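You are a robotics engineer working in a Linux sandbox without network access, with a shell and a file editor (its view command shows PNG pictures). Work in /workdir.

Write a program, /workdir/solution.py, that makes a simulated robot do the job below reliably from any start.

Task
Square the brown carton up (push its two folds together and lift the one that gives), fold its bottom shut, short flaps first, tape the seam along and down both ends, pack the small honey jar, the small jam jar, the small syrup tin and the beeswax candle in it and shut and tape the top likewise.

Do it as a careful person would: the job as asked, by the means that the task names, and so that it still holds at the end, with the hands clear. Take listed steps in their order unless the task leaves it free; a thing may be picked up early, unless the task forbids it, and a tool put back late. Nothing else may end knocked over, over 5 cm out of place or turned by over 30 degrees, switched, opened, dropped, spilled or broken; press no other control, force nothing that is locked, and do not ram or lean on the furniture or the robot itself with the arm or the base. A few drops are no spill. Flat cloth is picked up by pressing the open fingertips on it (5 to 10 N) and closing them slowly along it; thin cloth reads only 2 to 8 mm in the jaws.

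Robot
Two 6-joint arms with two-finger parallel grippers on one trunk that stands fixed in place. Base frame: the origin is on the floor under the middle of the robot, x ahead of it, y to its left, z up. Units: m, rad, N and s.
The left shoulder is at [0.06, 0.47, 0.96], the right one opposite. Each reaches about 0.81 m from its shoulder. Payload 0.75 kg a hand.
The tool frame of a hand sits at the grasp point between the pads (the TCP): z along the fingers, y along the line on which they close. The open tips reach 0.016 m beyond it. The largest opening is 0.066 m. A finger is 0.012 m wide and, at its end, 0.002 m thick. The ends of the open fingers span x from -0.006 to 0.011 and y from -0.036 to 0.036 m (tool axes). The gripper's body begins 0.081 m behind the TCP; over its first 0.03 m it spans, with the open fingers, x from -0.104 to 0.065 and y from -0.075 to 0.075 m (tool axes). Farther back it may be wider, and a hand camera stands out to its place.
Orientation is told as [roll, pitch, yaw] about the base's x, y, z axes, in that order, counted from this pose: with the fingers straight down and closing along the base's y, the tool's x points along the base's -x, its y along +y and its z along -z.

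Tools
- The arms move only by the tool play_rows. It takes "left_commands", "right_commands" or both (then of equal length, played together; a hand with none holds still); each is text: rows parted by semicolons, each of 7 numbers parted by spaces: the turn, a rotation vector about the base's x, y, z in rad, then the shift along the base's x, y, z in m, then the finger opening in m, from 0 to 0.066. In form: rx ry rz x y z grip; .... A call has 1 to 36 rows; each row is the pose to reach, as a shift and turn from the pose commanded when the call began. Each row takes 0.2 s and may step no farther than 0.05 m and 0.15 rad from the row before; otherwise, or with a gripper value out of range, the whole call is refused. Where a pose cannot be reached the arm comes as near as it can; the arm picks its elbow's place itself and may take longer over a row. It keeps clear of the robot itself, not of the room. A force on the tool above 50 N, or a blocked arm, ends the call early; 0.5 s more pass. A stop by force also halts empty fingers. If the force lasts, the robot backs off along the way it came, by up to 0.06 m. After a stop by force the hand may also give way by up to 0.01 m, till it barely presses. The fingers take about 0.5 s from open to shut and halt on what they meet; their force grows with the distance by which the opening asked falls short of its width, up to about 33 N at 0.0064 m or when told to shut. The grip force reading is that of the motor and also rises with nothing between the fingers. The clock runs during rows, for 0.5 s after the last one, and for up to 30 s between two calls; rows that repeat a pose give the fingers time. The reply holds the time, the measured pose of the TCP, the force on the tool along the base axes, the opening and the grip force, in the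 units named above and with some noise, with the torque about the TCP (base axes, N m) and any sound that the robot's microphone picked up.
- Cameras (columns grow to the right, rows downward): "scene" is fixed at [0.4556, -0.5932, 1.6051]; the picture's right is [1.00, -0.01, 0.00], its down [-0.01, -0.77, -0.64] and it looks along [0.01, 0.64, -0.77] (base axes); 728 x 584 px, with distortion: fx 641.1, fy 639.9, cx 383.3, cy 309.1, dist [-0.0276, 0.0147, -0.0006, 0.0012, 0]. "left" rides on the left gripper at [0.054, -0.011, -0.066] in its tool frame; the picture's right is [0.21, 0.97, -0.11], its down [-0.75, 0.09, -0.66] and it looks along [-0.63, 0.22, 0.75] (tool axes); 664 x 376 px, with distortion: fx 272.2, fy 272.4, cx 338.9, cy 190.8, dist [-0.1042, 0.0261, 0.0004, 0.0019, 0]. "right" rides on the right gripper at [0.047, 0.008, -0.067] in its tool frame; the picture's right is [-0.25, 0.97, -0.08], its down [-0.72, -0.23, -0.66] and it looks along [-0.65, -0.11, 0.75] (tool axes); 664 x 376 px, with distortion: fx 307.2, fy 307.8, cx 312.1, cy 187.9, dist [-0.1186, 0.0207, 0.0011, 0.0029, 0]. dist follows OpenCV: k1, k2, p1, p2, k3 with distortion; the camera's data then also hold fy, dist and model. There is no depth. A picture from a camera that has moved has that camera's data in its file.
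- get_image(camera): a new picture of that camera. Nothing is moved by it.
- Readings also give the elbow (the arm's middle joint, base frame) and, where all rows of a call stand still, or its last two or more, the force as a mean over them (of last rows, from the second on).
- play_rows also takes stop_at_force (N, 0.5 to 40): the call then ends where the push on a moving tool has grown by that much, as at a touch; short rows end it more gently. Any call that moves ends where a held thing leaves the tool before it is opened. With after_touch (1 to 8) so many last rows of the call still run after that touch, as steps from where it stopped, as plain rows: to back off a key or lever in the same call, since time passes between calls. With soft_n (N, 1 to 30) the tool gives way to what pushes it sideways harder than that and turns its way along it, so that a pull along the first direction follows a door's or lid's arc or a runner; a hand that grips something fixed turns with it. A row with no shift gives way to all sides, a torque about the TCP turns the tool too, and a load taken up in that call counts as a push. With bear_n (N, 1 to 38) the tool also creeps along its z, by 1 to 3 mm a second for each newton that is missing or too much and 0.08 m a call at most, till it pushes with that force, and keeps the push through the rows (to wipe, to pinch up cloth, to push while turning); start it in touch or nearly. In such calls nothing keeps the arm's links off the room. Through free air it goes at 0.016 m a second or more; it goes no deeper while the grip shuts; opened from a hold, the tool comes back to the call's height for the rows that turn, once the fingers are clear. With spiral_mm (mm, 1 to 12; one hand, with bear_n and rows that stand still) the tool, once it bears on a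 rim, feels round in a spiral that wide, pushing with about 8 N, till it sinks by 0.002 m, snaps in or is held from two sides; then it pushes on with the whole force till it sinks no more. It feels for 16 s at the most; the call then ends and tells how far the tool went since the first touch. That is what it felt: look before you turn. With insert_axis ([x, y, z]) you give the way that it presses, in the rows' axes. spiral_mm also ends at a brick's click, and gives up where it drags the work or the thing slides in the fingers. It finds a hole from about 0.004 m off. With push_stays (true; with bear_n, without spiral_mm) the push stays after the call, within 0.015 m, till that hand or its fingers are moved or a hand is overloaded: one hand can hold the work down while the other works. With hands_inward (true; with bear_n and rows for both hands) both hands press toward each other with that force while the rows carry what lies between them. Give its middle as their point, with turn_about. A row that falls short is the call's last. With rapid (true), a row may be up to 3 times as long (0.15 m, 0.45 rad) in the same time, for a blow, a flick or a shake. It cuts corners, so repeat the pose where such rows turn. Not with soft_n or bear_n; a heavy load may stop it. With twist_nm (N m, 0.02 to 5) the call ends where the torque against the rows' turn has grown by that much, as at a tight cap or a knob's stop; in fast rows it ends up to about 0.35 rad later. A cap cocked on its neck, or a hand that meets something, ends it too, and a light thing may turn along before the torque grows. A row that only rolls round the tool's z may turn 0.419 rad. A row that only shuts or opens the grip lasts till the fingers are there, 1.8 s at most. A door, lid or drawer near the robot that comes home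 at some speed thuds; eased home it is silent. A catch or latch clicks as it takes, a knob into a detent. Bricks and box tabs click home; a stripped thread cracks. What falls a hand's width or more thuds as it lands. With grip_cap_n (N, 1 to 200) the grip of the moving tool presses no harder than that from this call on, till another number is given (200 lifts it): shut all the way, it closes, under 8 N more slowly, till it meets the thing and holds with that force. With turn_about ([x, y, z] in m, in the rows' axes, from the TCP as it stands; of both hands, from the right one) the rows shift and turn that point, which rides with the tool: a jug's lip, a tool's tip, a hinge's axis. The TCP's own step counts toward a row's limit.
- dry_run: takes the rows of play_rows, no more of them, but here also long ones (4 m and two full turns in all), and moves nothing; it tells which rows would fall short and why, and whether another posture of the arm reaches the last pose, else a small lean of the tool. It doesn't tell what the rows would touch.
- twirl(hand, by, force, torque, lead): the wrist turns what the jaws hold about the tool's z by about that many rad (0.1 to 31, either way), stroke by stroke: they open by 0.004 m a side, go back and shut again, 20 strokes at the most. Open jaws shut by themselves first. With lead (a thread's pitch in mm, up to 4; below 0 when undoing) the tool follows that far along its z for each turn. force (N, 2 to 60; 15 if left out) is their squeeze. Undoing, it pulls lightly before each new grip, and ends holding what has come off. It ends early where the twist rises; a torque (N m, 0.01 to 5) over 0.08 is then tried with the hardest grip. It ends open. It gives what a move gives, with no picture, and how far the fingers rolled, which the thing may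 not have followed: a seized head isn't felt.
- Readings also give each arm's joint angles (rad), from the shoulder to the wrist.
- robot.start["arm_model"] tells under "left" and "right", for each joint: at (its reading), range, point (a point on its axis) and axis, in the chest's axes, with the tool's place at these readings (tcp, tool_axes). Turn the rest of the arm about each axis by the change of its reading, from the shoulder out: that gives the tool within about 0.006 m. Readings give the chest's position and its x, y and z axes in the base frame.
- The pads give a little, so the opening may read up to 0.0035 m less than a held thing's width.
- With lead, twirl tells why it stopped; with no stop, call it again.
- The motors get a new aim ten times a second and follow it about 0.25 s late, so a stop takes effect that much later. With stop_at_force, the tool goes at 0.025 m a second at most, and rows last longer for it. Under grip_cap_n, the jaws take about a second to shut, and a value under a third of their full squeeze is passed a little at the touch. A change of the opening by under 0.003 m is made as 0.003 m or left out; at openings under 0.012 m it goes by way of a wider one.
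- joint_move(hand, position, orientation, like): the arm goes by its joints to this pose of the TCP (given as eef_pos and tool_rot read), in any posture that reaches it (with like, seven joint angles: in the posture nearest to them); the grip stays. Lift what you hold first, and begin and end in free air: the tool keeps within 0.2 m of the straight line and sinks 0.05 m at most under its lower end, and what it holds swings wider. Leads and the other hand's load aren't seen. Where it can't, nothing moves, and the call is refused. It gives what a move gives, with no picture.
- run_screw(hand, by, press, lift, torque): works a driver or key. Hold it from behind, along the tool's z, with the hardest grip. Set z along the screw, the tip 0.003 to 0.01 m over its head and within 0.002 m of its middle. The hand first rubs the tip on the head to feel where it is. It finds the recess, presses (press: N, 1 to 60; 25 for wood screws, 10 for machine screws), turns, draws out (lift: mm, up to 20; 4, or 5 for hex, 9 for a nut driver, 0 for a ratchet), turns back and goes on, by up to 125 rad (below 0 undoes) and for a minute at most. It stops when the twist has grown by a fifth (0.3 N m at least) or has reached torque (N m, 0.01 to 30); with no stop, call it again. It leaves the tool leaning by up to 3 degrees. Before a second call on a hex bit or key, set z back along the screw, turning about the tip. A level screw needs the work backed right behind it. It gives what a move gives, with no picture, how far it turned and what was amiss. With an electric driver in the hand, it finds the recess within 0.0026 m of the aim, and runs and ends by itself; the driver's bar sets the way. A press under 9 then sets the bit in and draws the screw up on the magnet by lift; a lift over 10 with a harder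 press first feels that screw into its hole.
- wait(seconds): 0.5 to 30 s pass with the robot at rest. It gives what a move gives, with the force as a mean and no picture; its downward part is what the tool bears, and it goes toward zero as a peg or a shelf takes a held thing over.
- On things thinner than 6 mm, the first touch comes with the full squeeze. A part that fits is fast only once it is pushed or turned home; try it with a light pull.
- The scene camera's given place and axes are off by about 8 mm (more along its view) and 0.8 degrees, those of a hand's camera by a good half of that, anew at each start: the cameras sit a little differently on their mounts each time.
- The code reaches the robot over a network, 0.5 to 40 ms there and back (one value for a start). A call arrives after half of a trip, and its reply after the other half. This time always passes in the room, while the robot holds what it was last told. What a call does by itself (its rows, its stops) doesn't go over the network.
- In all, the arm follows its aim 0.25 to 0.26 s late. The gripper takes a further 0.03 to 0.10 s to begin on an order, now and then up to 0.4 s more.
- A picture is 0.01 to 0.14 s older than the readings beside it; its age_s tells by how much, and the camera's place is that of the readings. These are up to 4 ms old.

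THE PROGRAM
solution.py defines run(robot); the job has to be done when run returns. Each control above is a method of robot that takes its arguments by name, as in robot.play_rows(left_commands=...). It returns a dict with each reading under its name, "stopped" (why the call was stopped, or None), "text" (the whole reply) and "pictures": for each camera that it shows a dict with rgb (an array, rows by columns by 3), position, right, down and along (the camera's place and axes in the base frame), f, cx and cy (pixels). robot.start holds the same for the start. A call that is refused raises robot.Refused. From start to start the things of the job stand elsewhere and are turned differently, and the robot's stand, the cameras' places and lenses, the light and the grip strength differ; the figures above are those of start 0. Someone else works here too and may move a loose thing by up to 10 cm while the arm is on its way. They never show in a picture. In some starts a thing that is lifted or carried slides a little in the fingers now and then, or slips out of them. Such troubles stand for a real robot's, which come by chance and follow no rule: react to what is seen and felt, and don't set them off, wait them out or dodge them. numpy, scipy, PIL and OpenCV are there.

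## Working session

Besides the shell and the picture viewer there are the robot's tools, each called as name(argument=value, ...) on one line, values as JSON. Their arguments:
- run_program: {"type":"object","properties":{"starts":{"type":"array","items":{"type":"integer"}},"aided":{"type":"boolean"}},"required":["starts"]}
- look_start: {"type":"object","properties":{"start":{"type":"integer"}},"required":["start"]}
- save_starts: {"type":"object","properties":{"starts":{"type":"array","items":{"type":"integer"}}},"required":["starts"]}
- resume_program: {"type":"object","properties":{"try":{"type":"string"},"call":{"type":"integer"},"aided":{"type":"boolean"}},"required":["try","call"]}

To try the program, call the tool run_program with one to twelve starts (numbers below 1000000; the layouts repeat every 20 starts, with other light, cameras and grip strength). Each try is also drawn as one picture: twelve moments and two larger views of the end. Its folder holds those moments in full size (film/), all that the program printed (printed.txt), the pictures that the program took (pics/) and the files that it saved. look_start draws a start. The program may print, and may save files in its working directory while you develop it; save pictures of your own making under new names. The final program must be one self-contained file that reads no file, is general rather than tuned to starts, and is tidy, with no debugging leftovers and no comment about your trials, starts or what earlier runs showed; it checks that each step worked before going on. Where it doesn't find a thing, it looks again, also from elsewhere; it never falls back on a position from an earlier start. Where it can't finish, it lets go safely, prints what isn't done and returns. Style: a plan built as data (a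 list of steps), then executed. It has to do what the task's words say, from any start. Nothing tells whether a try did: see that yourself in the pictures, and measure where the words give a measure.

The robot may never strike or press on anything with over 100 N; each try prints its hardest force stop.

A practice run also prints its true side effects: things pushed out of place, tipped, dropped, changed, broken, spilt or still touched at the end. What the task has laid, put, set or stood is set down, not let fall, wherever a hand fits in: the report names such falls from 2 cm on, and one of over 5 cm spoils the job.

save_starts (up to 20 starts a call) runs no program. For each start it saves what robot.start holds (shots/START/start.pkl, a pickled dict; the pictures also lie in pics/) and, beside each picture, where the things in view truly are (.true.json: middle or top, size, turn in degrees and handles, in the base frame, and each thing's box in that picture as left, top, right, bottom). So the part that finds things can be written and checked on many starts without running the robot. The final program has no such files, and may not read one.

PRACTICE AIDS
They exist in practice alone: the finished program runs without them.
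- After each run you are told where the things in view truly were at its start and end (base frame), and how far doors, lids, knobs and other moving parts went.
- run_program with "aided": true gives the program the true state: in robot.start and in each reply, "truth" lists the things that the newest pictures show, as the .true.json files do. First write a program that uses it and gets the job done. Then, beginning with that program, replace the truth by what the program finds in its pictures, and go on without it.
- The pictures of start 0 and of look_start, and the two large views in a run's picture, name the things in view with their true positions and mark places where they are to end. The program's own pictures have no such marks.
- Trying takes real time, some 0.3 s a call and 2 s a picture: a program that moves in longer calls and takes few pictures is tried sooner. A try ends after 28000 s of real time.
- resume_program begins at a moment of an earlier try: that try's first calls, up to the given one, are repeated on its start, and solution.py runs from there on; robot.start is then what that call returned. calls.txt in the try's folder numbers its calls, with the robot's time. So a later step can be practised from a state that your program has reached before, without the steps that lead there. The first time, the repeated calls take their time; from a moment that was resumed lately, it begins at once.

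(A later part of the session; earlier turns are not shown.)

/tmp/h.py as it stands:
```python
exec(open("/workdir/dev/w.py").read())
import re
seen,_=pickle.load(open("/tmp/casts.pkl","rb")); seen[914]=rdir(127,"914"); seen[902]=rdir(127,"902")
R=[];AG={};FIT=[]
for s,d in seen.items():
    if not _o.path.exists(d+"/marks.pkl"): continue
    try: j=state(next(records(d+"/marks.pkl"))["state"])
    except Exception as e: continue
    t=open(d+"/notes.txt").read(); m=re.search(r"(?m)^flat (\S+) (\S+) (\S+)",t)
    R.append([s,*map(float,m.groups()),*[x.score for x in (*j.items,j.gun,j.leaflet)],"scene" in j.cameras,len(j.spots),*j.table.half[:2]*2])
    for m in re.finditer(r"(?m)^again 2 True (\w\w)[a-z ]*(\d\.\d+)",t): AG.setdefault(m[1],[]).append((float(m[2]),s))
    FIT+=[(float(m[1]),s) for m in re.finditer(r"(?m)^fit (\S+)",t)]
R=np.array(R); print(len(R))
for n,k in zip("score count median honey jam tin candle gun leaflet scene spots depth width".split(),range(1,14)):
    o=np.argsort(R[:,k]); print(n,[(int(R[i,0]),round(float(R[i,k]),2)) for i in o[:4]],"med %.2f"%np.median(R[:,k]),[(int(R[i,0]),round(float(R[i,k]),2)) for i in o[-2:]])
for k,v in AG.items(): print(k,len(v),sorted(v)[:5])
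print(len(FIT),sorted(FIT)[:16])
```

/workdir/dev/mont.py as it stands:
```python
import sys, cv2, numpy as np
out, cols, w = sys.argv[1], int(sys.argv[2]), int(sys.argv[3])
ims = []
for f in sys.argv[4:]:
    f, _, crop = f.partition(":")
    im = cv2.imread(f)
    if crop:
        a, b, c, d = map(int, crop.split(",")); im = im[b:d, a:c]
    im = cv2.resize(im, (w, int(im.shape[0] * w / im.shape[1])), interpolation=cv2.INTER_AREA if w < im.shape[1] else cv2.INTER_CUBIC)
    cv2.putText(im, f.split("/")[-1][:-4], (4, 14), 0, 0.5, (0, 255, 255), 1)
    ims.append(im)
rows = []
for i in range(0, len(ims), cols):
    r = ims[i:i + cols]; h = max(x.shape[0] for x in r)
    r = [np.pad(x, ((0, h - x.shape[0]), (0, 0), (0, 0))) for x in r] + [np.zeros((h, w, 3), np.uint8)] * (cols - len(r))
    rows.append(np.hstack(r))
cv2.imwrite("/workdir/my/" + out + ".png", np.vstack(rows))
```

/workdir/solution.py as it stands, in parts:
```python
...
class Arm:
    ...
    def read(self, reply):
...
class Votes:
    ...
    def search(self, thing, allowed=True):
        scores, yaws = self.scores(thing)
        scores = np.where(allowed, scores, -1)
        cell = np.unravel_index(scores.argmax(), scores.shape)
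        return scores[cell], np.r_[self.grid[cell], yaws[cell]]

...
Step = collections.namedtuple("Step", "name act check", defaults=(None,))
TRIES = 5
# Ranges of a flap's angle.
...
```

```bash
cd /workdir/dev; sed -i 's/^    R.append(\[s,\*map/    if not m: continue\n    R.append([s,*map/' /tmp/h.py; python3 /tmp/h.py
```

```text
93
score [(701, 0.33), (841, 0.33), (401, 0.35), (861, 0.36)] med 0.42 [(885, 0.48), (311, 0.49)]
count [(612, 1205.0), (893, 1273.0), (815, 1278.0), (899, 1335.0)] med 1558.00 [(503, 1923.0), (810, 1962.0)]
median [(710, 0.13), (319, 0.14), (719, 0.14), (419, 0.14)] med 0.17 [(817, 0.22), (824, 0.24)]
honey [(727, 0.7), (709, 0.75), (412, 0.75), (810, 0.78)] med 0.91 [(848, 1.0), (843, 1.04)]
jam [(864, 0.58), (504, 0.67), (304, 0.68), (311, 0.71)] med 0.89 [(832, 1.03), (406, 1.04)]
tin [(515, 0.84), (603, 0.86), (405, 0.87), (813, 0.88)] med 1.00 [(406, 1.17), (711, 1.18)]
candle [(412, 0.83), (503, 0.86), (709, 0.92), (719, 0.93)] med 1.11 [(506, 1.34), (406, 1.35)]
gun [(845, 0.75), (800, 0.79), (518, 0.82), (714, 0.83)] med 0.90 [(516, 0.95), (737, 0.95)]
leaflet [(518, 0.83), (720, 0.83), (400, 0.85), (603, 0.87)] med 0.96 [(727, 0.99), (302, 1.0)]
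scene [(702, 0.0), (302, 1.0), (304, 1.0), (303, 1.0)] med 1.00 [(902, 1.0), (914, 1.0)]
spots [(615, 1269.0), (869, 1538.0), (820, 1724.0), (832, 1737.0)] med 2030.00 [(317, 2236.0), (861, 2438.0)]
depth [(615, 0.51), (612, 0.55), (832, 0.55), (412, 0.6)] med 0.69 [(851, 0.7), (862, 0.7)]
width [(615, 1.03), (869, 1.07), (402, 1.19), (314, 1.19)] med 1.20 [(303, 1.32), (861, 1.32)]
ho 151 [(0.6, 709), (0.7, 311), (0.7, 709), (0.71, 304), (0.74, 709)]
sy 159 [(0.76, 513), (0.78, 914), (0.8, 813), (0.8, 893), (0.83, 500)]
ta 183 [(0.79, 304), (0.81, 304), (0.83, 304), (0.83, 714), (0.83, 714)]
ca 140 [(0.84, 709), (0.87, 719), (0.9, 503), (0.9, 615), (0.93, 612)]
ja 147 [(0.51, 311), (0.52, 311), (0.58, 303), (0.58, 317), (0.59, 406)]
1495 [(0.51, 860), (0.56, 702), (0.56, 702), (0.56, 818), (0.56, 914), (0.57, 702), (0.57, 860), (0.57, 867), (0.58, 517), (0.58, 701), (0.58, 702), (0.58, 710), (0.58, 710), (0.58, 822), (0.58, 860), (0.58, 860)]
```

```bash
cd /workdir/runs; grep -E "^again 2 False" 1[0-2]*_start*/notes.txt | cut -c1-100; echo; grep -E "^again 2 True ja" 1{0[3-9],1?,2?}_start*/notes.txt | sed -E 's/.notes.txt:again 2 True ja(m jar )?/ /' | sort -k2 | head -8;  grep -E "^again 2 True ho" 1{0[3-9],1?,2?}_start*/notes.txt | sed -E 's/.notes.txt:again 2 True ho(ney jar )?/ /' | sort -k2 | head -4; echo; cat 1{14,15,18,19,23,25}_start*/notes.txt | grep TROUBLE | sed -E 's/\[.*\]//; s/row [0-9]+//; s/[0-9.]+//g' | cut -c9-130 | sort | uniq -c | sort -rn
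```

```text
104_start506/notes.txt:again 2 False sy0.56/0(0,1,2)
104_start506/notes.txt:again 2 False sy0.63/0(-25,-1,8)
104_start506/notes.txt:again 2 False sy0.63/0(-27,-2,5)
104_start506/notes.txt:again 2 False sy0.60/0(-31,-3,-2)
104_start506/notes.txt:again 2 False sy0.64/0(-28,-2,3)
104_start506/notes.txt:again 2 False sy0.63/0(-27,-2,6)
104_start506/notes.txt:again 2 False sy0.63/0(-31,-3,-4)
104_start506/notes.txt:again 2 False sy0.63/0(-28,-1,3)
104_start506/notes.txt:again 2 False sy0.64/0(-26,-2,7)
104_start506/notes.txt:again 2 False sy0.63/0(-29,-2,1)
104_start506/notes.txt:again 2 False sy0.66/0(-28,-3,2)
104_start506/notes.txt:again 2 False sy0.63/0(-29,-2,0)
123_start864/notes.txt:again 2 False syrup tin 0.59
123_start864/notes.txt:again 2 False syrup tin 0.55
123_start864/notes.txt:again 2 False syrup tin 0.57
123_start864/notes.txt:again 2 False syrup tin 0.54
123_start864/notes.txt:again 2 False syrup tin 0.57
125_start826/notes.txt:again 2 False candle 0.40
125_start885/notes.txt:again 2 False jam jar 0.42

104_start507 0.58/0(1,-1)
106_start600 0.61/0(1,-1)
119_start851 0.64
123_start860 0.65
104_start516 0.65/0(-1,-2)
104_start517 0.65/0(-2,0)
107_start711 0.65/0(3,1)
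123_start851 0.66
107_start709 0.60/0(1,8)
107_start709 0.70/0(0,-1)
107_start709 0.74/0(-9,-7)
115_start815 0.75

      8 tape the bottom  the tape has gaps
      6 square the carton up  the move was stopped in  (left hand): the force on the tool passed its limit at  N 
      5 tape the top  the tape has gaps
      5 pack the candle  there is no room to set the candle aside
      5 fold the top's first short flap  the move was stopped in  (left hand): the force on the tool passed its limit at  N
      4 pack the syrup tin  the syrup tin is not to be seen
      4 pack the syrup tin  the fingers do not get hold of the syrup tin
      4 pack the candle  the fingers do not get hold of the candle
      4 fold the top's first short flap  the right hand finds no way to do it
      2 pack the syrup tin  the move was stopped in  (left hand): the held thing left the tool; the commanded pos
      2 pack the jam jar  the move was stopped in  (right hand): the held thing left the tool; the commanded po
      1 turn the carton over  the move was stopped in  (right hand): the force on the tool passed its limit at  
      1 tape the top  the roller has missed the top
      1 tape the bottom  the move was stopped in  (left hand): the force on the tool passed its limit at  N 
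      1 take the hands clear  the syrup tin is not to be seen
      1 square the carton up  the move was stopped in  (left hand): the force on the tool passed its limit at  N
      1 pack the honey jar  the move was stopped in  (right hand): the held thing left the tool; the commanded po
      1 fold the top's first short flap  the far flap stands at  degreescat: '114_start*/notes.txt': No such file or directory
```

```bash
cd /workdir/dev; ./mkf; cat > ck <<'EOF'
#!/usr/bin/env python3
import ast,re,collections
s=open("/workdir/solution.py").read(); t=ast.parse(s)
used=collections.Counter()
for n in ast.walk(t):
    if isinstance(n,ast.Name) and isinstance(n.ctx,ast.Load): used[n.id]+=1
    if isinstance(n,ast.Attribute) and isinstance(n.ctx,ast.Load): used[n.attr]+=1
d=set()
for n in ast.walk(t):
    if isinstance(n,(ast.FunctionDef,ast.ClassDef)): d.add(n.name)
    if isinstance(n,ast.Name) and isinstance(n.ctx,ast.Store): d.add(n.id)
    if isinstance(n,ast.Attribute) and isinstance(n.ctx,ast.Store): d.add(n.attr)
    if isinstance(n,ast.arg): d.add(n.arg)
    if isinstance(n,ast.ExceptHandler) and n.name: d.add(n.name)
    if isinstance(n,ast.alias): d.add(n.asname or n.name)
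import builtins
print("unused",[x for x in d if not used[x] and not x.startswith("_")])
print("undefined",{n.id for n in ast.walk(t) if isinstance(n,ast.Name) and n.id not in d and not hasattr(builtins,n.id)})
print([l.strip()[:80] for l in s.split("\n") if re.search(r"\b(truth|pickle|open\(|note\(|print\(|start \d|run \d|TODO)",l)])
EOF
chmod +x ck; ./ck; cp ../solution.py old/final_c.py; mkdir -p old/v128; cp p[0-9]_*.py old/v128/; head -22 ../solution.py; tail -28 ../solution.py
```

```text
2444 lines; longest [120, 120, 120, 120, 120]
unused []
undefined set()
['print(f"Could not {name}: {trouble}")', 'print("Not done: " + "; ".join(step.name for step in undone) if undone else "The']
"""Squares a flat carton up, folds and tapes its bottom, packs four things in it, and folds and tapes its top.

make_plan lists the steps with their checks; run carries them out and tries a failed one again.
"""

import collections
import contextlib
import copy
import heapq
import itertools
import math
from functools import partial

import cv2
import numpy as np
from scipy.spatial.transform import Rotation

X, Y, Z = np.eye(3)
DOWN = np.diag([-1.0, 1.0, -1.0])
HANDS = ("left", "right")
rad, deg = math.radians, math.degrees

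            Step("take the hands clear", job.clear_hands)]


def succeeds(name, *actions):
    """Runs the actions till one of them fails, for whatever reason, and tells what went wrong."""
    try:
        for action in filter(None, actions):
            action()
    except Exception as trouble:
        print(f"Could not {name}: {trouble}")
        return False
    return True


def carry_out(job, step):
    job.firmness = 1.0
    for job.attempt in range(TRIES):
        if succeeds(step.name, step.act, step.check):
            return True
        if not any(succeeds("take the hands clear", job.clear_hands) for _ in range(3)):
            break
    return False


def run(robot):
    job = Job(robot)
    undone = list(itertools.dropwhile(partial(carry_out, job), make_plan(job)))
    print("Not done: " + "; ".join(step.name for step in undone) if undone else "The job is done.")
```

run_program(starts=[920,923,925,926,928,932,933,936,937,939])

```text
start 920: the program ran to its end; ended at 1123 s after 543 calls; force stops 0; side effects: none; picture: runs/128_start920/film.png
truly, at the start (base frame, m): brown carton middle [0.456, 0.081, 0.743], turned -80.0 degrees; small honey jar middle [0.403, 0.283, 0.775], turned 103.0 degrees; brown carton inside top [0.412, 0.073, 0.829], turned -80.0 degrees; small jam jar middle [0.425, -0.256, 0.772], turned 124.0 degrees; small syrup tin middle [0.517, 0.371, 0.776], turned 4.0 degrees; beeswax candle middle [0.571, -0.24, 0.769], turned -100.0 degrees; brown carton left bottom flap middle [0.362, 0.101, 0.75], turned to 0.0 degrees (shut 90.0, open 0.0); brown carton left wall middle [0.451, 0.116, 0.75], turned to 2.0 degrees (shut 90.0, open 0.0); brown carton front bottom flap middle [0.364, 0.065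, 0.743], turned to 0.0 degrees (shut 90.0, open 0.0); brown carton left top flap middle [0.539, 0.131, 0.75], turned to 0.0 degrees (shut 90.0, open 0.0); brown carton back bottom flap middle [0.392, -0.102, 0.753], turned to 0.0 degrees (shut 90.0, open 0.0); brown carton right bottom flap middle [0.402, -0.136, 0.746], turned to -0.0 degrees (shut 90.0, open 0.0); brown carton front top flap middle [0.549, 0.097, 0.743], turned to 0.0 degrees (shut 90.0, open 0.0); brown carton back wall middle [0.485, -0.087, 0.753], turned to 178.0 degrees (shut 90.0, open 0.0); brown carton right wall middle [0.491, -0.121, 0.746], turned to 2.0 degrees (shut 90.0, open 0.0); brown carton back top flap middle [0.577, -0.071, 0.753], turned to 0.0 degrees (shut 90.0, open 0.0)
truly, at the end (base frame, m): brown carton middle [0.473, -0.01, 0.793], turned -47.0 degrees; brown carton back wall middle [0.35, -0.132, 0.793], turned to 91.6 degrees (shut 90.0, open 0.0); brown carton back top flap middle [0.381, -0.103, 0.844], turned to 90.2 degrees (shut 90.0, open 0.0); brown carton right top flap middle [0.464, -0.13, 0.84], turned to 90.0 degrees (shut 90.0, open 0.0); brown carton right wall middle [0.495, -0.16, 0.793], turned to 88.4 degrees (shut 90.0, open 0.0)
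truly, parts that move: brown carton left bottom flap turns from 90 (shut) to 0 (open) degrees: 0 at the start, 0 to 140.5 on the way, 89.7 at the end; brown carton left wall turns from 90 (shut) to 0 (open) degrees: 2 at the start, 2 to 96.2 on the way, 88.4 at the end; brown carton front bottom flap turns from 90 (shut) to 0 (open) degrees: 0 at the start, -0.4 to 90.3 on the way, 90 at the end; brown carton left top flap turns from 90 (shut) to 0 (open) degrees: 0 at the start, 0 to 148.4 on the way, 90 at the end; brown carton back bottom flap turns from 90 (shut) to 0 (open) degrees: 0 at the start, -0.8 to 90.3 on the way, 90 at the end; brown carton right bottom flap turns from 90 (shut) to 0 (open) degrees: -0 at the start, -0 to 97.8 on the way, 89.7 at the end; brown carton front top flap turns from 90 (shut) to 0 (open) degrees: 0 at the start, -10.8 to 90.3 on the way, 90.3 at the end; brown carton back wall turns from 90 (shut) to 0 (open) degrees: 178 at the start, 83.8 to 178 on the way, 91.6 at the end
Could not pack the candle: the move was stopped in row 1 (right hand): the held thing left the tool; the commanded pose is now the measured one
Could not pack the candle: the move was stopped in row 5 (right hand): the held thing left the tool; the commanded pose is now the measured one
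The job is done.

start 923: the program ran to its end; ended at 1007 s after 463 calls; force stops 0; side effects: none; picture: runs/128_start923/film.png
truly, at the start (base frame, m): brown carton middle [0.443, 0.155, 0.739], turned -91.0 degrees; small honey jar middle [0.548, -0.183, 0.772], turned 129.0 degrees; brown carton inside top [0.398, 0.155, 0.826], turned -91.0 degrees; small jam jar middle [0.333, 0.387, 0.769], turned -74.0 degrees; small syrup tin middle [0.559, 0.342, 0.773], turned 150.0 degrees; beeswax candle middle [0.485, -0.194, 0.767], turned 71.0 degrees; brown carton back bottom flap middle [0.346, -0.014, 0.749], turned to 0.0 degrees (shut 90.0, open 0.0); brown carton right bottom flap middle [0.35, -0.049, 0.742], turned to -0.0 degrees (shut 90.0, open 0.0); brown carton back wall middle [0.44, -0.015, 0.749], turned to 178.0 degrees (shut 90.0, open 0.0); brown carton right wall middle [0.44, -0.051, 0.742], turned to 2.0 degrees (shut 90.0, open 0.0); brown carton left bottom flap middle [0.353, 0.191, 0.746], turned to 0.0 degrees (shut 90.0, open 0.0); brown carton left wall middle [0.443, 0.19, 0.746], turned to 2.0 degrees (shut 90.0, open 0.0); brown carton front bottom flap middle [0.349, 0.156, 0.739], turned to 0.0 degrees (shut 90.0, open 0.0); brown carton back top flap middle [0.534, -0.017, 0.749], turned to 0.0 degrees (shut 90.0, open 0.0); brown carton right top flap middle [0.53, -0.052, 0.742], turned to -0.0 degrees (shut 90.0, open 0.0); brown carton left top flap middle [0.533, 0.188, 0.746], turned to 0.0 degrees (shut 90.0, open 0.0)
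truly, at the end (base frame, m): brown carton middle [0.466, -0.006, 0.79], turned -47.0 degrees; brown carton back wall middle [0.34, -0.126, 0.79], turned to 90.6 degrees (shut 90.0, open 0.0); brown carton back top flap middle [0.372, -0.096, 0.84], turned to 90.2 degrees (shut 90.0, open 0.0); brown carton right top flap middle [0.457, -0.123, 0.837], turned to 90.0 degrees (shut 90.0, open 0.0); brown carton right wall middle [0.486, -0.155, 0.79], turned to 89.4 degrees (shut 90.0, open 0.0); red tape gun middle [0.575, -0.311, 0.767], turned 28.0 degrees
truly, parts that move: brown carton back bottom flap turns from 90 (shut) to 0 (open) degrees: 0 at the start, -1.7 to 90.3 on the way, 90 at the end; brown carton right bottom flap turns from 90 (shut) to 0 (open) degrees: -0 at the start, -0 to 101.5 on the way, 89.7 at the end; brown carton back wall turns from 90 (shut) to 0 (open) degrees: 178 at the start, 79.5 to 178 on the way, 90.6 at the end; brown carton right wall turns from 90 (shut) to 0 (open) degrees: 2 at the start, 2 to 100.5 on the way, 89.4 at the end; brown carton left bottom flap turns from 90 (shut) to 0 (open) degrees: 0 at the start, 0 to 149.3 on the way, 89.7 at the end; brown carton left wall turns from 90 (shut) to 0 (open) degrees: 2 at the start, 2 to 100.5 on the way, 89.4 at the end; brown carton front bottom flap turns from 90 (shut) to 0 (open) degrees: 0 at the start, -1.1 to 90.3 on the way, 90 at the end; brown carton back top flap turns from 90 (shut) to 0 (open) degrees: 0 at the start, -11.2 to 90.3 on the way, 90.2 at the end
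The job is done.

start 925: the program ran to its end; ended at 971 s after 455 calls; force stops 0; side effects: none; picture: runs/128_start925/film.png
truly, at the start (base frame, m): small honey jar middle [0.495, -0.432, 0.774], turned 9.0 degrees; brown carton inside top [0.411, -0.02, 0.829], turned -104.0 degrees; small jam jar middle [0.394, 0.175, 0.771], turned 138.0 degrees; small syrup tin middle [0.572, 0.195, 0.776], turned -62.0 degrees; beeswax candle middle [0.269, -0.387, 0.77], turned 114.0 degrees; brown carton back bottom flap middle [0.321, -0.173, 0.752], turned to 0.0 degrees (shut 90.0, open 0.0); brown carton right bottom flap middle [0.317, -0.208, 0.745], turned to -0.0 degrees (shut 90.0, open 0.0); brown carton left bottom flap middle [0.375, 0.025, 0.749], turned to 0.0 degrees (shut 90.0, open 0.0); brown carton back wall middle [0.412, -0.196, 0.752], turned to 178.0 degrees (shut 90.0, open 0.0); brown carton right wall middle [0.404, -0.23, 0.745], turned to 2.0 degrees (shut 90.0, open 0.0); brown carton front bottom flap middle [0.363, -0.008, 0.742], turned to 0.0 degrees (shut 90.0, open 0.0); brown carton left wall middle [0.463, 0.003, 0.749], turned to 2.0 degrees (shut 90.0, open 0.0); brown carton right top flap middle [0.491, -0.252, 0.745], turned to -0.0 degrees (shut 90.0, open 0.0); brown carton back top flap middle [0.503, -0.219, 0.752], turned to 0.0 degrees (shut 90.0, open 0.0); brown carton left top flap middle [0.55, -0.019, 0.749], turned to 0.0 degrees (shut 90.0, open 0.0); brown carton front top flap middle [0.545, -0.054, 0.742], turned to 0.0 degrees (shut 90.0, open 0.0)
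truly, at the end (base frame, m): brown carton middle [0.456, -0.008, 0.792], turned -48.0 degrees; red tape gun middle [0.394, -0.542, 0.769], turned -36.0 degrees; brown carton back wall middle [0.328, -0.125, 0.792], turned to 90.7 degrees (shut 90.0, open 0.0); brown carton back top flap middle [0.36, -0.096, 0.843], turned to 90.2 degrees (shut 90.0, open 0.0); brown carton right top flap middle [0.444, -0.125, 0.839], turned to 90.0 degrees (shut 90.0, open 0.0); brown carton right wall middle [0.473, -0.157, 0.792], turned to 89.3 degrees (shut 90.0, open 0.0)
truly, parts that move: brown carton back bottom flap turns from 90 (shut) to 0 (open) degrees: 0 at the start, -1.1 to 90.3 on the way, 90 at the end; brown carton right bottom flap turns from 90 (shut) to 0 (open) degrees: -0 at the start, -0 to 101.7 on the way, 89.7 at the end; brown carton left bottom flap turns from 90 (shut) to 0 (open) degrees: 0 at the start, 0 to 148.3 on the way, 89.7 at the end; brown carton back wall turns from 90 (shut) to 0 (open) degrees: 178 at the start, 84.8 to 178 on the way, 90.7 at the end; brown carton right wall turns from 90 (shut) to 0 (open) degrees: 2 at the start, 2 to 95.2 on the way, 89.3 at the end; brown carton front bottom flap turns from 90 (shut) to 0 (open) degrees: 0 at the start, -1.4 to 90.3 on the way, 90 at the end; brown carton left wall turns from 90 (shut) to 0 (open) degrees: 2 at the start, 2 to 95.2 on the way, 89.3 at the end; brown carton right top flap turns from 90 (shut) to 0 (open) degrees: -0 at the start, -0 to 101.2 on the way, 90 at the end
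The job is done.

start 926: the program ran to its end; ended at 1091 s after 520 calls; force stops 1, the hardest at 50 N; side effects: none; picture: runs/128_start926/film.png
truly, at the start (base frame, m): brown carton middle [0.445, 0.125, 0.74], turned -86.0 degrees; small honey jar middle [0.679, -0.189, 0.773], turned 143.0 degrees; brown carton inside top [0.4, 0.122, 0.827], turned -86.0 degrees; small jam jar middle [0.532, -0.221, 0.77], turned 24.0 degrees; small syrup tin middle [0.412, 0.323, 0.774], turned 88.0 degrees; beeswax candle middle [0.334, 0.426, 0.768], turned -19.0 degrees; brown carton back bottom flap middle [0.363, -0.051, 0.75], turned to 0.0 degrees (shut 90.0, open 0.0); brown carton right bottom flap middle [0.369, -0.086, 0.743], turned to -0.0 degrees (shut 90.0, open 0.0); brown carton back wall middle [0.457, -0.045, 0.75], turned to 178.0 degrees (shut 90.0, open 0.0); brown carton right wall middle [0.459, -0.08, 0.743], turned to 2.0 degrees (shut 90.0, open 0.0); brown carton front bottom flap middle [0.351, 0.118, 0.74], turned to 0.0 degrees (shut 90.0, open 0.0); brown carton back top flap middle [0.55, -0.038, 0.75], turned to 0.0 degrees (shut 90.0, open 0.0); brown carton right top flap middle [0.549, -0.073, 0.743], turned to -0.0 degrees (shut 90.0, open 0.0); brown carton left bottom flap middle [0.352, 0.153, 0.747], turned to 0.0 degrees (shut 90.0, open 0.0); brown carton left wall middle [0.442, 0.16, 0.747], turned to 2.0 degrees (shut 90.0, open 0.0); brown carton front top flap middle [0.538, 0.131, 0.74], turned to 0.0 degrees (shut 90.0, open 0.0)
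truly, at the end (base frame, m): brown carton middle [0.466, -0.007, 0.791], turned -47.0 degrees; brown carton back wall middle [0.342, -0.129, 0.791], turned to 91.7 degrees (shut 90.0, open 0.0); brown carton back top flap middle [0.374, -0.1, 0.841], turned to 90.2 degrees (shut 90.0, open 0.0); brown carton right top flap middle [0.457, -0.126, 0.838], turned to 90.0 degrees (shut 90.0, open 0.0); red tape gun middle [0.572, -0.398, 0.768], turned 18.0 degrees; brown carton right wall middle [0.487, -0.157, 0.791], turned to 88.3 degrees (shut 90.0, open 0.0)
truly, parts that move: brown carton back bottom flap turns from 90 (shut) to 0 (open) degrees: 0 at the start, -1.8 to 90.3 on the way, 90 at the end; brown carton right bottom flap turns from 90 (shut) to 0 (open) degrees: -0 at the start, -0 to 98.5 on the way, 89.7 at the end; brown carton back wall turns from 90 (shut) to 0 (open) degrees: 178 at the start, 84.9 to 178 on the way, 91.7 at the end; brown carton right wall turns from 90 (shut) to 0 (open) degrees: 2 at the start, 2 to 95.1 on the way, 88.3 at the end; brown carton front bottom flap turns from 90 (shut) to 0 (open) degrees: 0 at the start, -0.2 to 90.3 on the way, 90 at the end; brown carton back top flap turns from 90 (shut) to 0 (open) degrees: 0 at the start, -11.8 to 90.3 on the way, 90.2 at the end; brown carton right top flap turns from 90 (shut) to 0 (open) degrees: -0 at the start, -0 to 99.3 on the way, 90 at the end; brown carton left bottom flap turns from 90 (shut) to 0 (open) degrees: 0 at the start, 0 to 131.4 on the way, 89.7 at the end
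Could not square the carton up: the move was stopped in row 2 (right hand): the force on the tool passed its limit at 50 N (the readings are from after the stop); the commanded pose is now the measured one
The job is done.

start 928: the program ran to its end; ended at 1007 s after 461 calls; force stops 0; side effects: none; picture: runs/128_start928/film.png
truly, at the start (base frame, m): brown carton middle [0.453, 0.036, 0.733], turned -101.0 degrees; small honey jar middle [0.371, -0.323, 0.765], turned -25.0 degrees; brown carton inside top [0.41, 0.044, 0.82], turned -101.0 degrees; small jam jar middle [0.614, 0.294, 0.762], turned -13.0 degrees; small syrup tin middle [0.603, 0.22, 0.767], turned 33.0 degrees; beeswax candle middle [0.602, -0.31, 0.76], turned -23.0 degrees; brown carton left bottom flap middle [0.372, 0.087, 0.74], turned to 0.0 degrees (shut 90.0, open 0.0); brown carton back bottom flap middle [0.329, -0.114, 0.743], turned to 0.0 degrees (shut 90.0, open 0.0); brown carton front bottom flap middle [0.361, 0.053, 0.733], turned to 0.0 degrees (shut 90.0, open 0.0); brown carton left wall middle [0.46, 0.07, 0.74], turned to 2.0 degrees (shut 90.0, open 0.0); brown carton back wall middle [0.422, -0.131, 0.743], turned to 178.0 degrees (shut 90.0, open 0.0); brown carton left top flap middle [0.548, 0.053, 0.74], turned to 0.0 degrees (shut 90.0, open 0.0); brown carton back top flap middle [0.514, -0.149, 0.743], turned to 0.0 degrees (shut 90.0, open 0.0); brown carton front top flap middle [0.546, 0.018, 0.733], turned to 0.0 degrees (shut 90.0, open 0.0)
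truly, at the end (base frame, m): brown carton middle [0.465, -0.009, 0.784], turned -47.0 degrees; red tape gun middle [0.448, -0.451, 0.76], turned 30.0 degrees; brown carton back wall middle [0.343, -0.132, 0.784], turned to 92.0 degrees (shut 90.0, open 0.0); brown carton back top flap middle [0.374, -0.103, 0.834], turned to 90.2 degrees (shut 90.0, open 0.0); brown carton right top flap middle [0.457, -0.129, 0.83], turned to 90.0 degrees (shut 90.0, open 0.0); brown carton right wall middle [0.488, -0.159, 0.784], turned to 88.0 degrees (shut 90.0, open 0.0)
truly, parts that move: brown carton left bottom flap turns from 90 (shut) to 0 (open) degrees: 0 at the start, 0 to 142.5 on the way, 89.7 at the end; brown carton back bottom flap turns from 90 (shut) to 0 (open) degrees: 0 at the start, -1.7 to 90.3 on the way, 90 at the end; brown carton front bottom flap turns from 90 (shut) to 0 (open) degrees: 0 at the start, -0.1 to 90.3 on the way, 90 at the end; brown carton left wall turns from 90 (shut) to 0 (open) degrees: 2 at the start, 2 to 95.5 on the way, 88 at the end; brown carton back wall turns from 90 (shut) to 0 (open) degrees: 178 at the start, 84.5 to 178 on the way, 92 at the end; brown carton left top flap turns from 90 (shut) to 0 (open) degrees: 0 at the start, 0 to 148.9 on the way, 90 at the end; brown carton back top flap turns from 90 (shut) to 0 (open) degrees: 0 at the start, -11.2 to 90.3 on the way, 90.2 at the end; brown carton front top flap turns from 90 (shut) to 0 (open) degrees: 0 at the start, -13.2 to 90.3 on the way, 90.3 at the end
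The job is done.

start 932: the program ran to its end; ended at 1010 s after 482 calls; force stops 0; side effects: none; picture: runs/128_start932/film.png
truly, at the start (base frame, m): brown carton middle [0.47, -0.013, 0.735], turned -87.0 degrees; small honey jar middle [0.598, 0.182, 0.767], turned -10.0 degrees; brown carton inside top [0.426, -0.016, 0.822], turned -87.0 degrees; small jam jar middle [0.678, -0.378, 0.764], turned 4.0 degrees; small syrup tin middle [0.472, -0.345, 0.769], turned -77.0 degrees; beeswax candle middle [0.684, 0.157, 0.763], turned -61.0 degrees; brown carton back bottom flap middle [0.387, -0.189, 0.745], turned to 0.0 degrees (shut 90.0, open 0.0); brown carton back wall middle [0.48, -0.183, 0.745], turned to 178.0 degrees (shut 90.0, open 0.0); brown carton front bottom flap middle [0.377, -0.019, 0.735], turned to 0.0 degrees (shut 90.0, open 0.0); brown carton back top flap middle [0.574, -0.177, 0.745], turned to 0.0 degrees (shut 90.0, open 0.0); brown carton left bottom flap middle [0.378, 0.016, 0.742], turned to 0.0 degrees (shut 90.0, open 0.0); brown carton left wall middle [0.468, 0.022, 0.742], turned to 2.0 degrees (shut 90.0, open 0.0); brown carton front top flap middle [0.564, -0.008, 0.735], turned to 0.0 degrees (shut 90.0, open 0.0); brown carton left top flap middle [0.558, 0.027, 0.742], turned to 0.0 degrees (shut 90.0, open 0.0)
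truly, at the end (base frame, m): brown carton middle [0.509, -0.004, 0.786], turned -47.0 degrees; brown carton back wall middle [0.385, -0.126, 0.786], turned to 91.6 degrees (shut 90.0, open 0.0); brown carton back top flap middle [0.417, -0.096, 0.836], turned to 90.2 degrees (shut 90.0, open 0.0); red tape gun middle [0.599, -0.522, 0.762], turned 54.0 degrees
truly, parts that move: brown carton back bottom flap turns from 90 (shut) to 0 (open) degrees: 0 at the start, -1.4 to 90.3 on the way, 90 at the end; brown carton back wall turns from 90 (shut) to 0 (open) degrees: 178 at the start, 84.2 to 178 on the way, 91.6 at the end; brown carton front bottom flap turns from 90 (shut) to 0 (open) degrees: 0 at the start, -0.1 to 90.3 on the way, 90 at the end; brown carton back top flap turns from 90 (shut) to 0 (open) degrees: 0 at the start, -10.5 to 90.3 on the way, 90.2 at the end; brown carton left bottom flap turns from 90 (shut) to 0 (open) degrees: 0 at the start, 0 to 142.5 on the way, 89.7 at the end; brown carton left wall turns from 90 (shut) to 0 (open) degrees: 2 at the start, 2 to 95.8 on the way, 88.4 at the end; brown carton front top flap turns from 90 (shut) to 0 (open) degrees: 0 at the start, -11.1 to 90.3 on the way, 90.3 at the end; brown carton left top flap turns from 90 (shut) to 0 (open) degrees: 0 at the start, 0 to 148.5 on the way, 90 at the end
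The job is done.

start 933: the program ran to its end; ended at 1165 s after 549 calls; force stops 0; side effects: none; picture: runs/128_start933/film.png
truly, at the start (base frame, m): brown carton middle [0.444, 0.042, 0.735], turned -107.0 degrees; small honey jar middle [0.374, -0.336, 0.767], turned 171.0 degrees; brown carton inside top [0.402, 0.055, 0.821], turned -107.0 degrees; small jam jar middle [0.673, -0.358, 0.764], turned -95.0 degrees; small syrup tin middle [0.667, 0.221, 0.768], turned -142.0 degrees; beeswax candle middle [0.449, 0.247, 0.763], turned 96.0 degrees; brown carton back bottom flap middle [0.305, -0.094, 0.745], turned to 0.0 degrees (shut 90.0, open 0.0); brown carton back wall middle [0.395, -0.121, 0.745], turned to 178.0 degrees (shut 90.0, open 0.0); brown carton left bottom flap middle [0.368, 0.101, 0.742], turned to 0.0 degrees (shut 90.0, open 0.0); brown carton front bottom flap middle [0.355, 0.069, 0.735], turned to 0.0 degrees (shut 90.0, open 0.0); brown carton back top flap middle [0.485, -0.148, 0.745], turned to 0.0 degrees (shut 90.0, open 0.0); brown carton left wall middle [0.455, 0.075, 0.742], turned to 2.0 degrees (shut 90.0, open 0.0); brown carton left top flap middle [0.541, 0.049, 0.742], turned to 0.0 degrees (shut 90.0, open 0.0); brown carton front top flap middle [0.534, 0.014, 0.735], turned to 0.0 degrees (shut 90.0, open 0.0)
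truly, at the end (base frame, m): brown carton middle [0.454, -0.011, 0.785], turned -46.0 degrees; red tape gun middle [0.488, -0.499, 0.762], turned -40.0 degrees; brown carton back top flap middle [0.365, -0.107, 0.836], turned to 90.2 degrees (shut 90.0, open 0.0); brown carton back wall middle [0.334, -0.137, 0.785], turned to 92.3 degrees (shut 90.0, open 0.0); brown carton right top flap middle [0.447, -0.132, 0.832], turned to 90.0 degrees (shut 90.0, open 0.0); brown carton right wall middle [0.478, -0.162, 0.785], turned to 87.7 degrees (shut 90.0, open 0.0)
truly, parts that move: brown carton back bottom flap turns from 90 (shut) to 0 (open) degrees: 0 at the start, -1.9 to 90.3 on the way, 90 at the end; brown carton back wall turns from 90 (shut) to 0 (open) degrees: 178 at the start, 84.7 to 178 on the way, 92.3 at the end; brown carton left bottom flap turns from 90 (shut) to 0 (open) degrees: 0 at the start, 0 to 143.1 on the way, 89.7 at the end; brown carton front bottom flap turns from 90 (shut) to 0 (open) degrees: 0 at the start, -0.9 to 90.3 on the way, 90 at the end; brown carton back top flap turns from 90 (shut) to 0 (open) degrees: 0 at the start, -10.2 to 90.3 on the way, 90.2 at the end; brown carton left wall turns from 90 (shut) to 0 (open) degrees: 2 at the start, 2 to 95.3 on the way, 87.7 at the end; brown carton left top flap turns from 90 (shut) to 0 (open) degrees: 0 at the start, 0 to 148.2 on the way, 90 at the end; brown carton front top flap turns from 90 (shut) to 0 (open) degrees: 0 at the start, -10.6 to 90.3 on the way, 90.3 at the end
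Could not tape the top: the move was stopped in row 25 (right hand): the held thing left the tool; the commanded pose is now the measured one
The job is done.

start 936: the program ran to its end; ended at 986 s after 452 calls; force stops 0; side effects: none; picture: runs/128_start936/film.png
truly, at the start (base frame, m): small honey jar middle [0.71, -0.224, 0.766], turned 157.0 degrees; brown carton inside top [0.371, 0.058, 0.82], turned -83.0 degrees; small jam jar middle [0.439, -0.287, 0.763], turned 106.0 degrees; small syrup tin middle [0.354, 0.277, 0.767], turned 40.0 degrees; beeswax candle middle [0.552, 0.247, 0.76], turned -174.0 degrees; brown carton back bottom flap middle [0.344, -0.117, 0.743], turned to 0.0 degrees (shut 90.0, open 0.0); brown carton back wall middle [0.437, -0.105, 0.743], turned to 178.0 degrees (shut 90.0, open 0.0); brown carton front bottom flap middle [0.322, 0.051, 0.733], turned to 0.0 degrees (shut 90.0, open 0.0); brown carton back top flap middle [0.53, -0.094, 0.743], turned to 0.0 degrees (shut 90.0, open 0.0); brown carton left bottom flap middle [0.322, 0.087, 0.74], turned to 0.0 degrees (shut 90.0, open 0.0); brown carton left wall middle [0.411, 0.098, 0.74], turned to 2.0 degrees (shut 90.0, open 0.0); brown carton front top flap middle [0.509, 0.075, 0.733], turned to 0.0 degrees (shut 90.0, open 0.0); brown carton left top flap middle [0.5, 0.109, 0.74], turned to 0.0 degrees (shut 90.0, open 0.0); red tape gun middle [0.555, -0.402, 0.761], turned -1.0 degrees
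truly, at the end (base frame, m): brown carton middle [0.471, -0.009, 0.784], turned -46.0 degrees; red tape gun middle [0.552, -0.407, 0.761], turned -6.0 degrees; brown carton back wall middle [0.346, -0.131, 0.784], turned to 90.5 degrees (shut 90.0, open 0.0); brown carton back top flap middle [0.377, -0.101, 0.835], turned to 90.2 degrees (shut 90.0, open 0.0); brown carton right top flap middle [0.463, -0.127, 0.831], turned to 90.0 degrees (shut 90.0, open 0.0); brown carton right wall middle [0.493, -0.158, 0.784], turned to 89.5 degrees (shut 90.0, open 0.0)
truly, parts that move: brown carton back bottom flap turns from 90 (shut) to 0 (open) degrees: 0 at the start, -1 to 90.3 on the way, 90 at the end; brown carton back wall turns from 90 (shut) to 0 (open) degrees: 178 at the start, 83.3 to 178 on the way, 90.5 at the end; brown carton front bottom flap turns from 90 (shut) to 0 (open) degrees: 0 at the start, -1 to 90.3 on the way, 90 at the end; brown carton back top flap turns from 90 (shut) to 0 (open) degrees: 0 at the start, -11 to 90.3 on the way, 90.2 at the end; brown carton left bottom flap turns from 90 (shut) to 0 (open) degrees: 0 at the start, 0 to 148.5 on the way, 89.7 at the end; brown carton left wall turns from 90 (shut) to 0 (open) degrees: 2 at the start, 2 to 96.7 on the way, 89.5 at the end; brown carton front top flap turns from 90 (shut) to 0 (open) degrees: 0 at the start, -12.5 to 90.3 on the way, 90.3 at the end; brown carton left top flap turns from 90 (shut) to 0 (open) degrees: 0 at the start, 0 to 149.4 on the way, 90 at the end
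The job is done.

start 937: the program ran to its end; ended at 859 s after 409 calls; force stops 5, the hardest at 60 N; side effects: none; picture: runs/128_start937/film.png
truly, at the start (base frame, m): brown carton middle [0.462, -0.03, 0.736], turned -112.0 degrees; small honey jar middle [0.543, 0.199, 0.768], turned -14.0 degrees; brown carton inside top [0.42, -0.013, 0.823], turned -112.0 degrees; small jam jar middle [0.362, -0.368, 0.765], turned 153.0 degrees; small syrup tin middle [0.6, -0.336, 0.77], turned 118.0 degrees; beeswax candle middle [0.634, 0.213, 0.762], turned -167.0 degrees; brown carton back bottom flap middle [0.311, -0.152, 0.746], turned to 0.0 degrees (shut 90.0, open 0.0); brown carton back wall middle [0.398, -0.188, 0.746], turned to 178.0 degrees (shut 90.0, open 0.0); brown carton front bottom flap middle [0.375, 0.005, 0.736], turned to 0.0 degrees (shut 90.0, open 0.0); brown carton back top flap middle [0.485, -0.223, 0.746], turned to 0.0 degrees (shut 90.0, open 0.0); brown carton left bottom flap middle [0.392, 0.036, 0.743], turned to 0.0 degrees (shut 90.0, open 0.0); brown carton left wall middle [0.475, 0.002, 0.743], turned to 2.0 degrees (shut 90.0, open 0.0); brown carton front top flap middle [0.549, -0.066, 0.736], turned to 0.0 degrees (shut 90.0, open 0.0); brown carton left top flap middle [0.558, -0.032, 0.743], turned to 0.0 degrees (shut 90.0, open 0.0)
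truly, at the end (base frame, m): brown carton middle [0.346, -0.083, 0.871], turned -79.0 degrees; small honey jar middle [0.54, 0.323, 0.768], turned -18.0 degrees; small jam jar middle [0.333, -0.455, 0.765], turned 153.0 degrees; small syrup tin middle [0.6, -0.336, 0.77], turned 118.0 degrees; beeswax candle middle [0.634, 0.213, 0.762], turned -167.0 degrees; brown carton right bottom flap middle [0.454, -0.176, 0.957], turned to 23.5 degrees (shut 90.0, open 0.0); brown carton right wall middle [0.456, -0.193, 0.871], turned to 84.5 degrees (shut 90.0, open 0.0); brown carton front bottom flap middle [0.344, -0.083, 0.964], turned to -2.8 degrees (shut 90.0, open 0.0); brown carton right top flap middle [0.456, -0.193, 0.781], turned to -0.0 degrees (shut 90.0, open 0.0); red tape gun middle [0.539, -0.539, 0.763], turned -24.0 degrees; brown carton left wall middle [0.409, 0.046, 0.871], turned to 84.5 degrees (shut 90.0, open 0.0)
truly, parts that move: brown carton back bottom flap turns from 90 (shut) to 0 (open) degrees: 0 at the start, -4.4 to 1 on the way, -1.4 at the end; brown carton back wall turns from 90 (shut) to 0 (open) degrees: 178 at the start, 83.6 to 178 on the way, 95.5 at the end; brown carton front bottom flap turns from 90 (shut) to 0 (open) degrees: 0 at the start, -9.8 to 0 on the way, -2.8 at the end; brown carton back top flap turns from 90 (shut) to 0 (open) degrees: 0 at the start, -4.4 to 11.6 on the way, 1.1 at the end; brown carton left bottom flap turns from 90 (shut) to 0 (open) degrees: 0 at the start, 0 to 76.7 on the way, 47.3 at the end; brown carton left wall turns from 90 (shut) to 0 (open) degrees: 2 at the start, 2 to 96.4 on the way, 84.5 at the end; brown carton front top flap turns from 90 (shut) to 0 (open) degrees: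 0 at the start, -1.7 to 6.5 on the way, 1.2 at the end; brown carton left top flap turns from 90 (shut) to 0 (open) degrees: 0 at the start, -0.1 to 0 on the way, -0.1 at the end
Could not fold the bottom's first short flap: the left flap stands at 53 degrees
Could not fold the bottom's first short flap: the left flap stands at 46 degrees
Could not fold the bottom's first short flap: the left flap stands at 44 degrees
Could not fold the bottom's first short flap: the carton does not stay at its workplace
Could not fold the bottom's other flaps: the move was stopped in row 15 (right hand): the force on the tool passed its limit at 56 N (the readings are from after the stop); the commanded pose is now the measured one
Could not fold the bottom's other flaps: the move was stopped in row 14 (right hand): the force on the tool passed its limit at 51 N (the readings are from after the stop); the commanded pose is now the measured one
Could not fold the bottom's other flaps: the move was stopped in row 14 (right hand): the force on the tool passed its limit at 52 N (the readings are from after the stop); the commanded pose is now the measured one
Could not fold the bottom's other flaps: the move was stopped in row 14 (right hand): the force on the tool passed its limit at 60 N (the readings are from after the stop); the commanded pose is now the measured one
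Could not fold the bottom's other flaps: the move was stopped in row 14 (right hand): the force on the tool passed its limit at 53 N (the readings are from after the stop); the commanded pose is now the measured one
Not done: fold the bottom's other flaps; tape the bottom; turn the carton over; bend the top's long flaps out; pack the honey jar; pack the jam jar; pack the syrup tin; pack the candle; fold the top's first short flap; fold the top's other flaps; tape the top; take the hands clear

start 939: the program ran to its end; ended at 987 s after 458 calls; force stops 0; side effects: none; picture: runs/128_start939/film.png
truly, at the start (base frame, m): brown carton middle [0.483, 0.007, 0.74], turned -115.0 degrees; small honey jar middle [0.467, 0.236, 0.772], turned -171.0 degrees; brown carton inside top [0.442, 0.026, 0.827], turned -115.0 degrees; small jam jar middle [0.536, 0.163, 0.769], turned -10.0 degrees; small syrup tin middle [0.555, -0.388, 0.774], turned 31.0 degrees; beeswax candle middle [0.41, -0.324, 0.768], turned -176.0 degrees; brown carton back wall middle [0.411, -0.147, 0.75], turned to 178.0 degrees (shut 90.0, open 0.0); brown carton back bottom flap middle [0.326, -0.107, 0.75], turned to 0.0 degrees (shut 90.0, open 0.0); brown carton left bottom flap middle [0.416, 0.077, 0.747], turned to 0.0 degrees (shut 90.0, open 0.0); brown carton back top flap middle [0.496, -0.187, 0.75], turned to 0.0 degrees (shut 90.0, open 0.0); brown carton front bottom flap middle [0.398, 0.047, 0.74], turned to 0.0 degrees (shut 90.0, open 0.0); brown carton left wall middle [0.498, 0.039, 0.747], turned to 2.0 degrees (shut 90.0, open 0.0); brown carton front top flap middle [0.568, -0.033, 0.74], turned to 0.0 degrees (shut 90.0, open 0.0);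 brown carton left top flap middle [0.579, 0.001, 0.747], turned to 0.0 degrees (shut 90.0, open 0.0); carton leaflet middle [0.736, -0.068, 0.871], turned -98.0 degrees; red tape gun middle [0.449, -0.518, 0.767], turned 41.0 degrees
truly, at the end (base frame, m): brown carton middle [0.439, -0.015, 0.791], turned -50.0 degrees; red tape gun middle [0.447, -0.517, 0.767], turned 41.0 degrees; brown carton right top flap middle [0.423, -0.133, 0.837], turned to 90.0 degrees (shut 90.0, open 0.0); brown carton back top flap middle [0.34, -0.101, 0.841], turned to 90.2 degrees (shut 90.0, open 0.0); brown carton back wall middle [0.307, -0.128, 0.791], turned to 90.8 degrees (shut 90.0, open 0.0); brown carton right wall middle [0.451, -0.166, 0.791], turned to 89.2 degrees (shut 90.0, open 0.0)
truly, parts that move: brown carton back wall turns from 90 (shut) to 0 (open) degrees: 178 at the start, 83.7 to 178 on the way, 90.8 at the end; brown carton back bottom flap turns from 90 (shut) to 0 (open) degrees: 0 at the start, -1.8 to 90.3 on the way, 90 at the end; brown carton left bottom flap turns from 90 (shut) to 0 (open) degrees: 0 at the start, 0 to 148.7 on the way, 89.7 at the end; brown carton back top flap turns from 90 (shut) to 0 (open) degrees: 0 at the start, -11 to 90.3 on the way, 90.2 at the end; brown carton front bottom flap turns from 90 (shut) to 0 (open) degrees: 0 at the start, -0.7 to 90.3 on the way, 90 at the end; brown carton left wall turns from 90 (shut) to 0 (open) degrees: 2 at the start, 2 to 96.3 on the way, 89.2 at the end; brown carton front top flap turns from 90 (shut) to 0 (open) degrees: 0 at the start, -12.3 to 90.3 on the way, 90.3 at the end; brown carton left top flap turns from 90 (shut) to 0 (open) degrees: 0 at the start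, 0 to 149 on the way, 90 at the end
The job is done.
```

```bash
cd /workdir/dev; python3 mont.py a 5 380 $(for s in 920 923 925 926 928 932 933 936 937 939; do ls ../runs/128_start$s/film/11_*; done); ls ../runs/128_start937/pics | grep png | sed -n 36,90p | tr '\n' ' '; ls ../runs/128_start937/film; ./mkd fold_first
```

```text
064_right.png 067_left.png 068_scene.png 074_left.png 075_scene.png 077_left.png 078_scene.png 091_right.png 092_scene.png 121_left.png 123_right.png 124_scene.png 130_left.png 131_scene.png 142_left.png 145_right.png 146_scene.png 152_left.png 155_right.png 156_scene.png 164_left.png 166_right.png 167_scene.png 175_left.png 178_right.png 179_scene.png 187_left.png 190_right.png 191_scene.png 196_left.png 197_scene.png 208_left.png 210_right.png 211_scene.png 217_left.png 219_right.png 220_scene.png 227_left.png 230_right.png 231_scene.png 239_left.png 241_right.png 242_scene.png 250_left.png 252_right.png 253_scene.png 257_left.png 258_scene.png 268_left.png 270_right.png 271_scene.png 277_left.png 279_right.png 280_scene.png 287_left.png 00_0s.png
01_55s.png
02_121s.png
03_179s.png
04_241s.png
05_321s.png
06_430s.png
07_492s.png
08_568s.png
09_633s.png
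10_758s.png
11_859s.png
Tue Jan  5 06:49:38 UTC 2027
```

View /workdir/my/a.png

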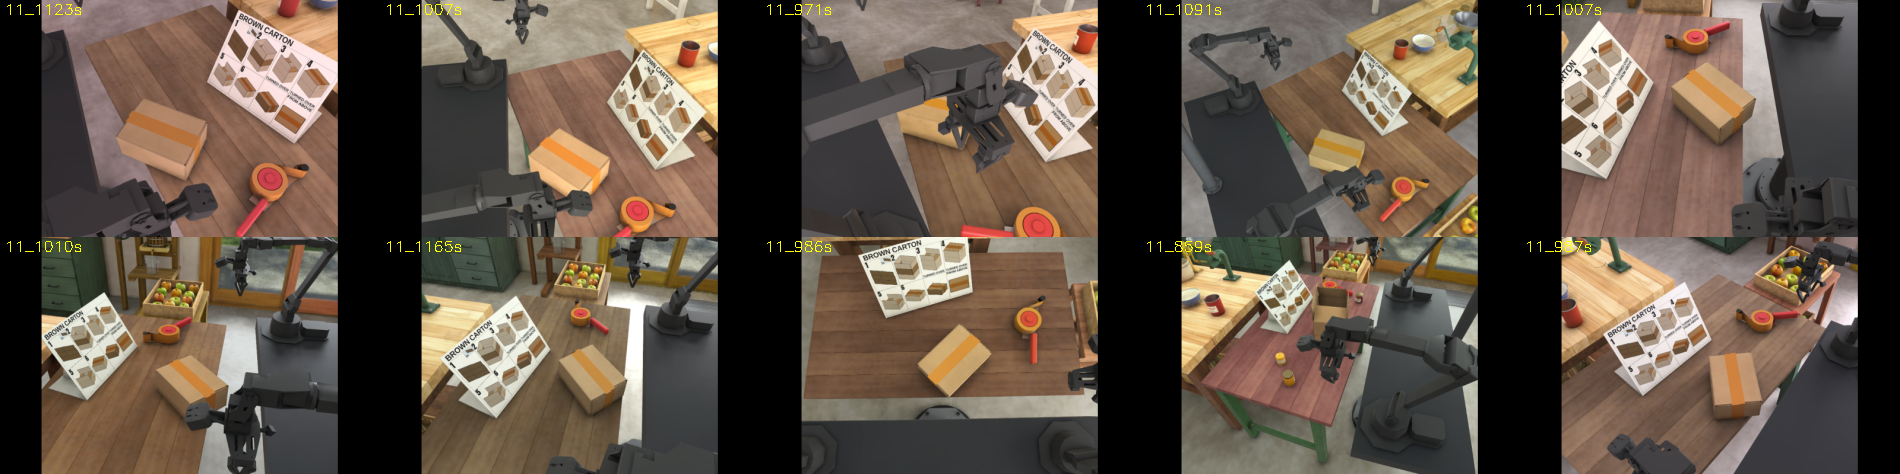

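```bash
cd /workdir/dev; sed -i 's/^TRIES = 5/TRIES = 2/' ../solution.py; python3 mont.py b 4 400 ../runs/128_start937/pics/{131_scene,130_left,142_left,145_right,146_scene,191_scene,211_scene,210_right}.png; grep -n "def pressing" -B1 -A22 p0_core.py; grep -n "has_card" -A3 p0_core.py | head
```

```text
177-
178:    def pressing(self, pose, force, point=(0, 0, 0)):
179-        """The aim that makes the soft joints push with this force where the tool's point is stopped at the pose."""
180-        q = self.joints(pose, self.q_sent)
181-        torque = np.array([(self.place(q + d) @ point - self.place(q) @ point) @ force for d in np.eye(6) * 1e-5]) / 1e-5
182-        return self.place(q + torque / JOINT_STIFFNESS)
183-
184-    def strain(self, q):
185-        """The torque that the arm's weight and its load put on the shoulder."""
186-        own = 6.05 * math.sin(q[1] + 0.165) + 3.43 * math.sin(q[1] + q[2])
187-        return own + self.load[0] * self.levers(q, self.load[1])[1]
188-
189-    @property
190-    def pose(self):
191-        return self.place(self.q)
192-
193-    @property
194-    def goal(self):
195-        return self.place(self.q_sent)
196-
197-    @property
198-    def has_card(self):
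199-        return 0.001 < self.width < 0.006
200-
198:    def has_card(self):
199-        return 0.001 < self.width < 0.006
200-
201-
```

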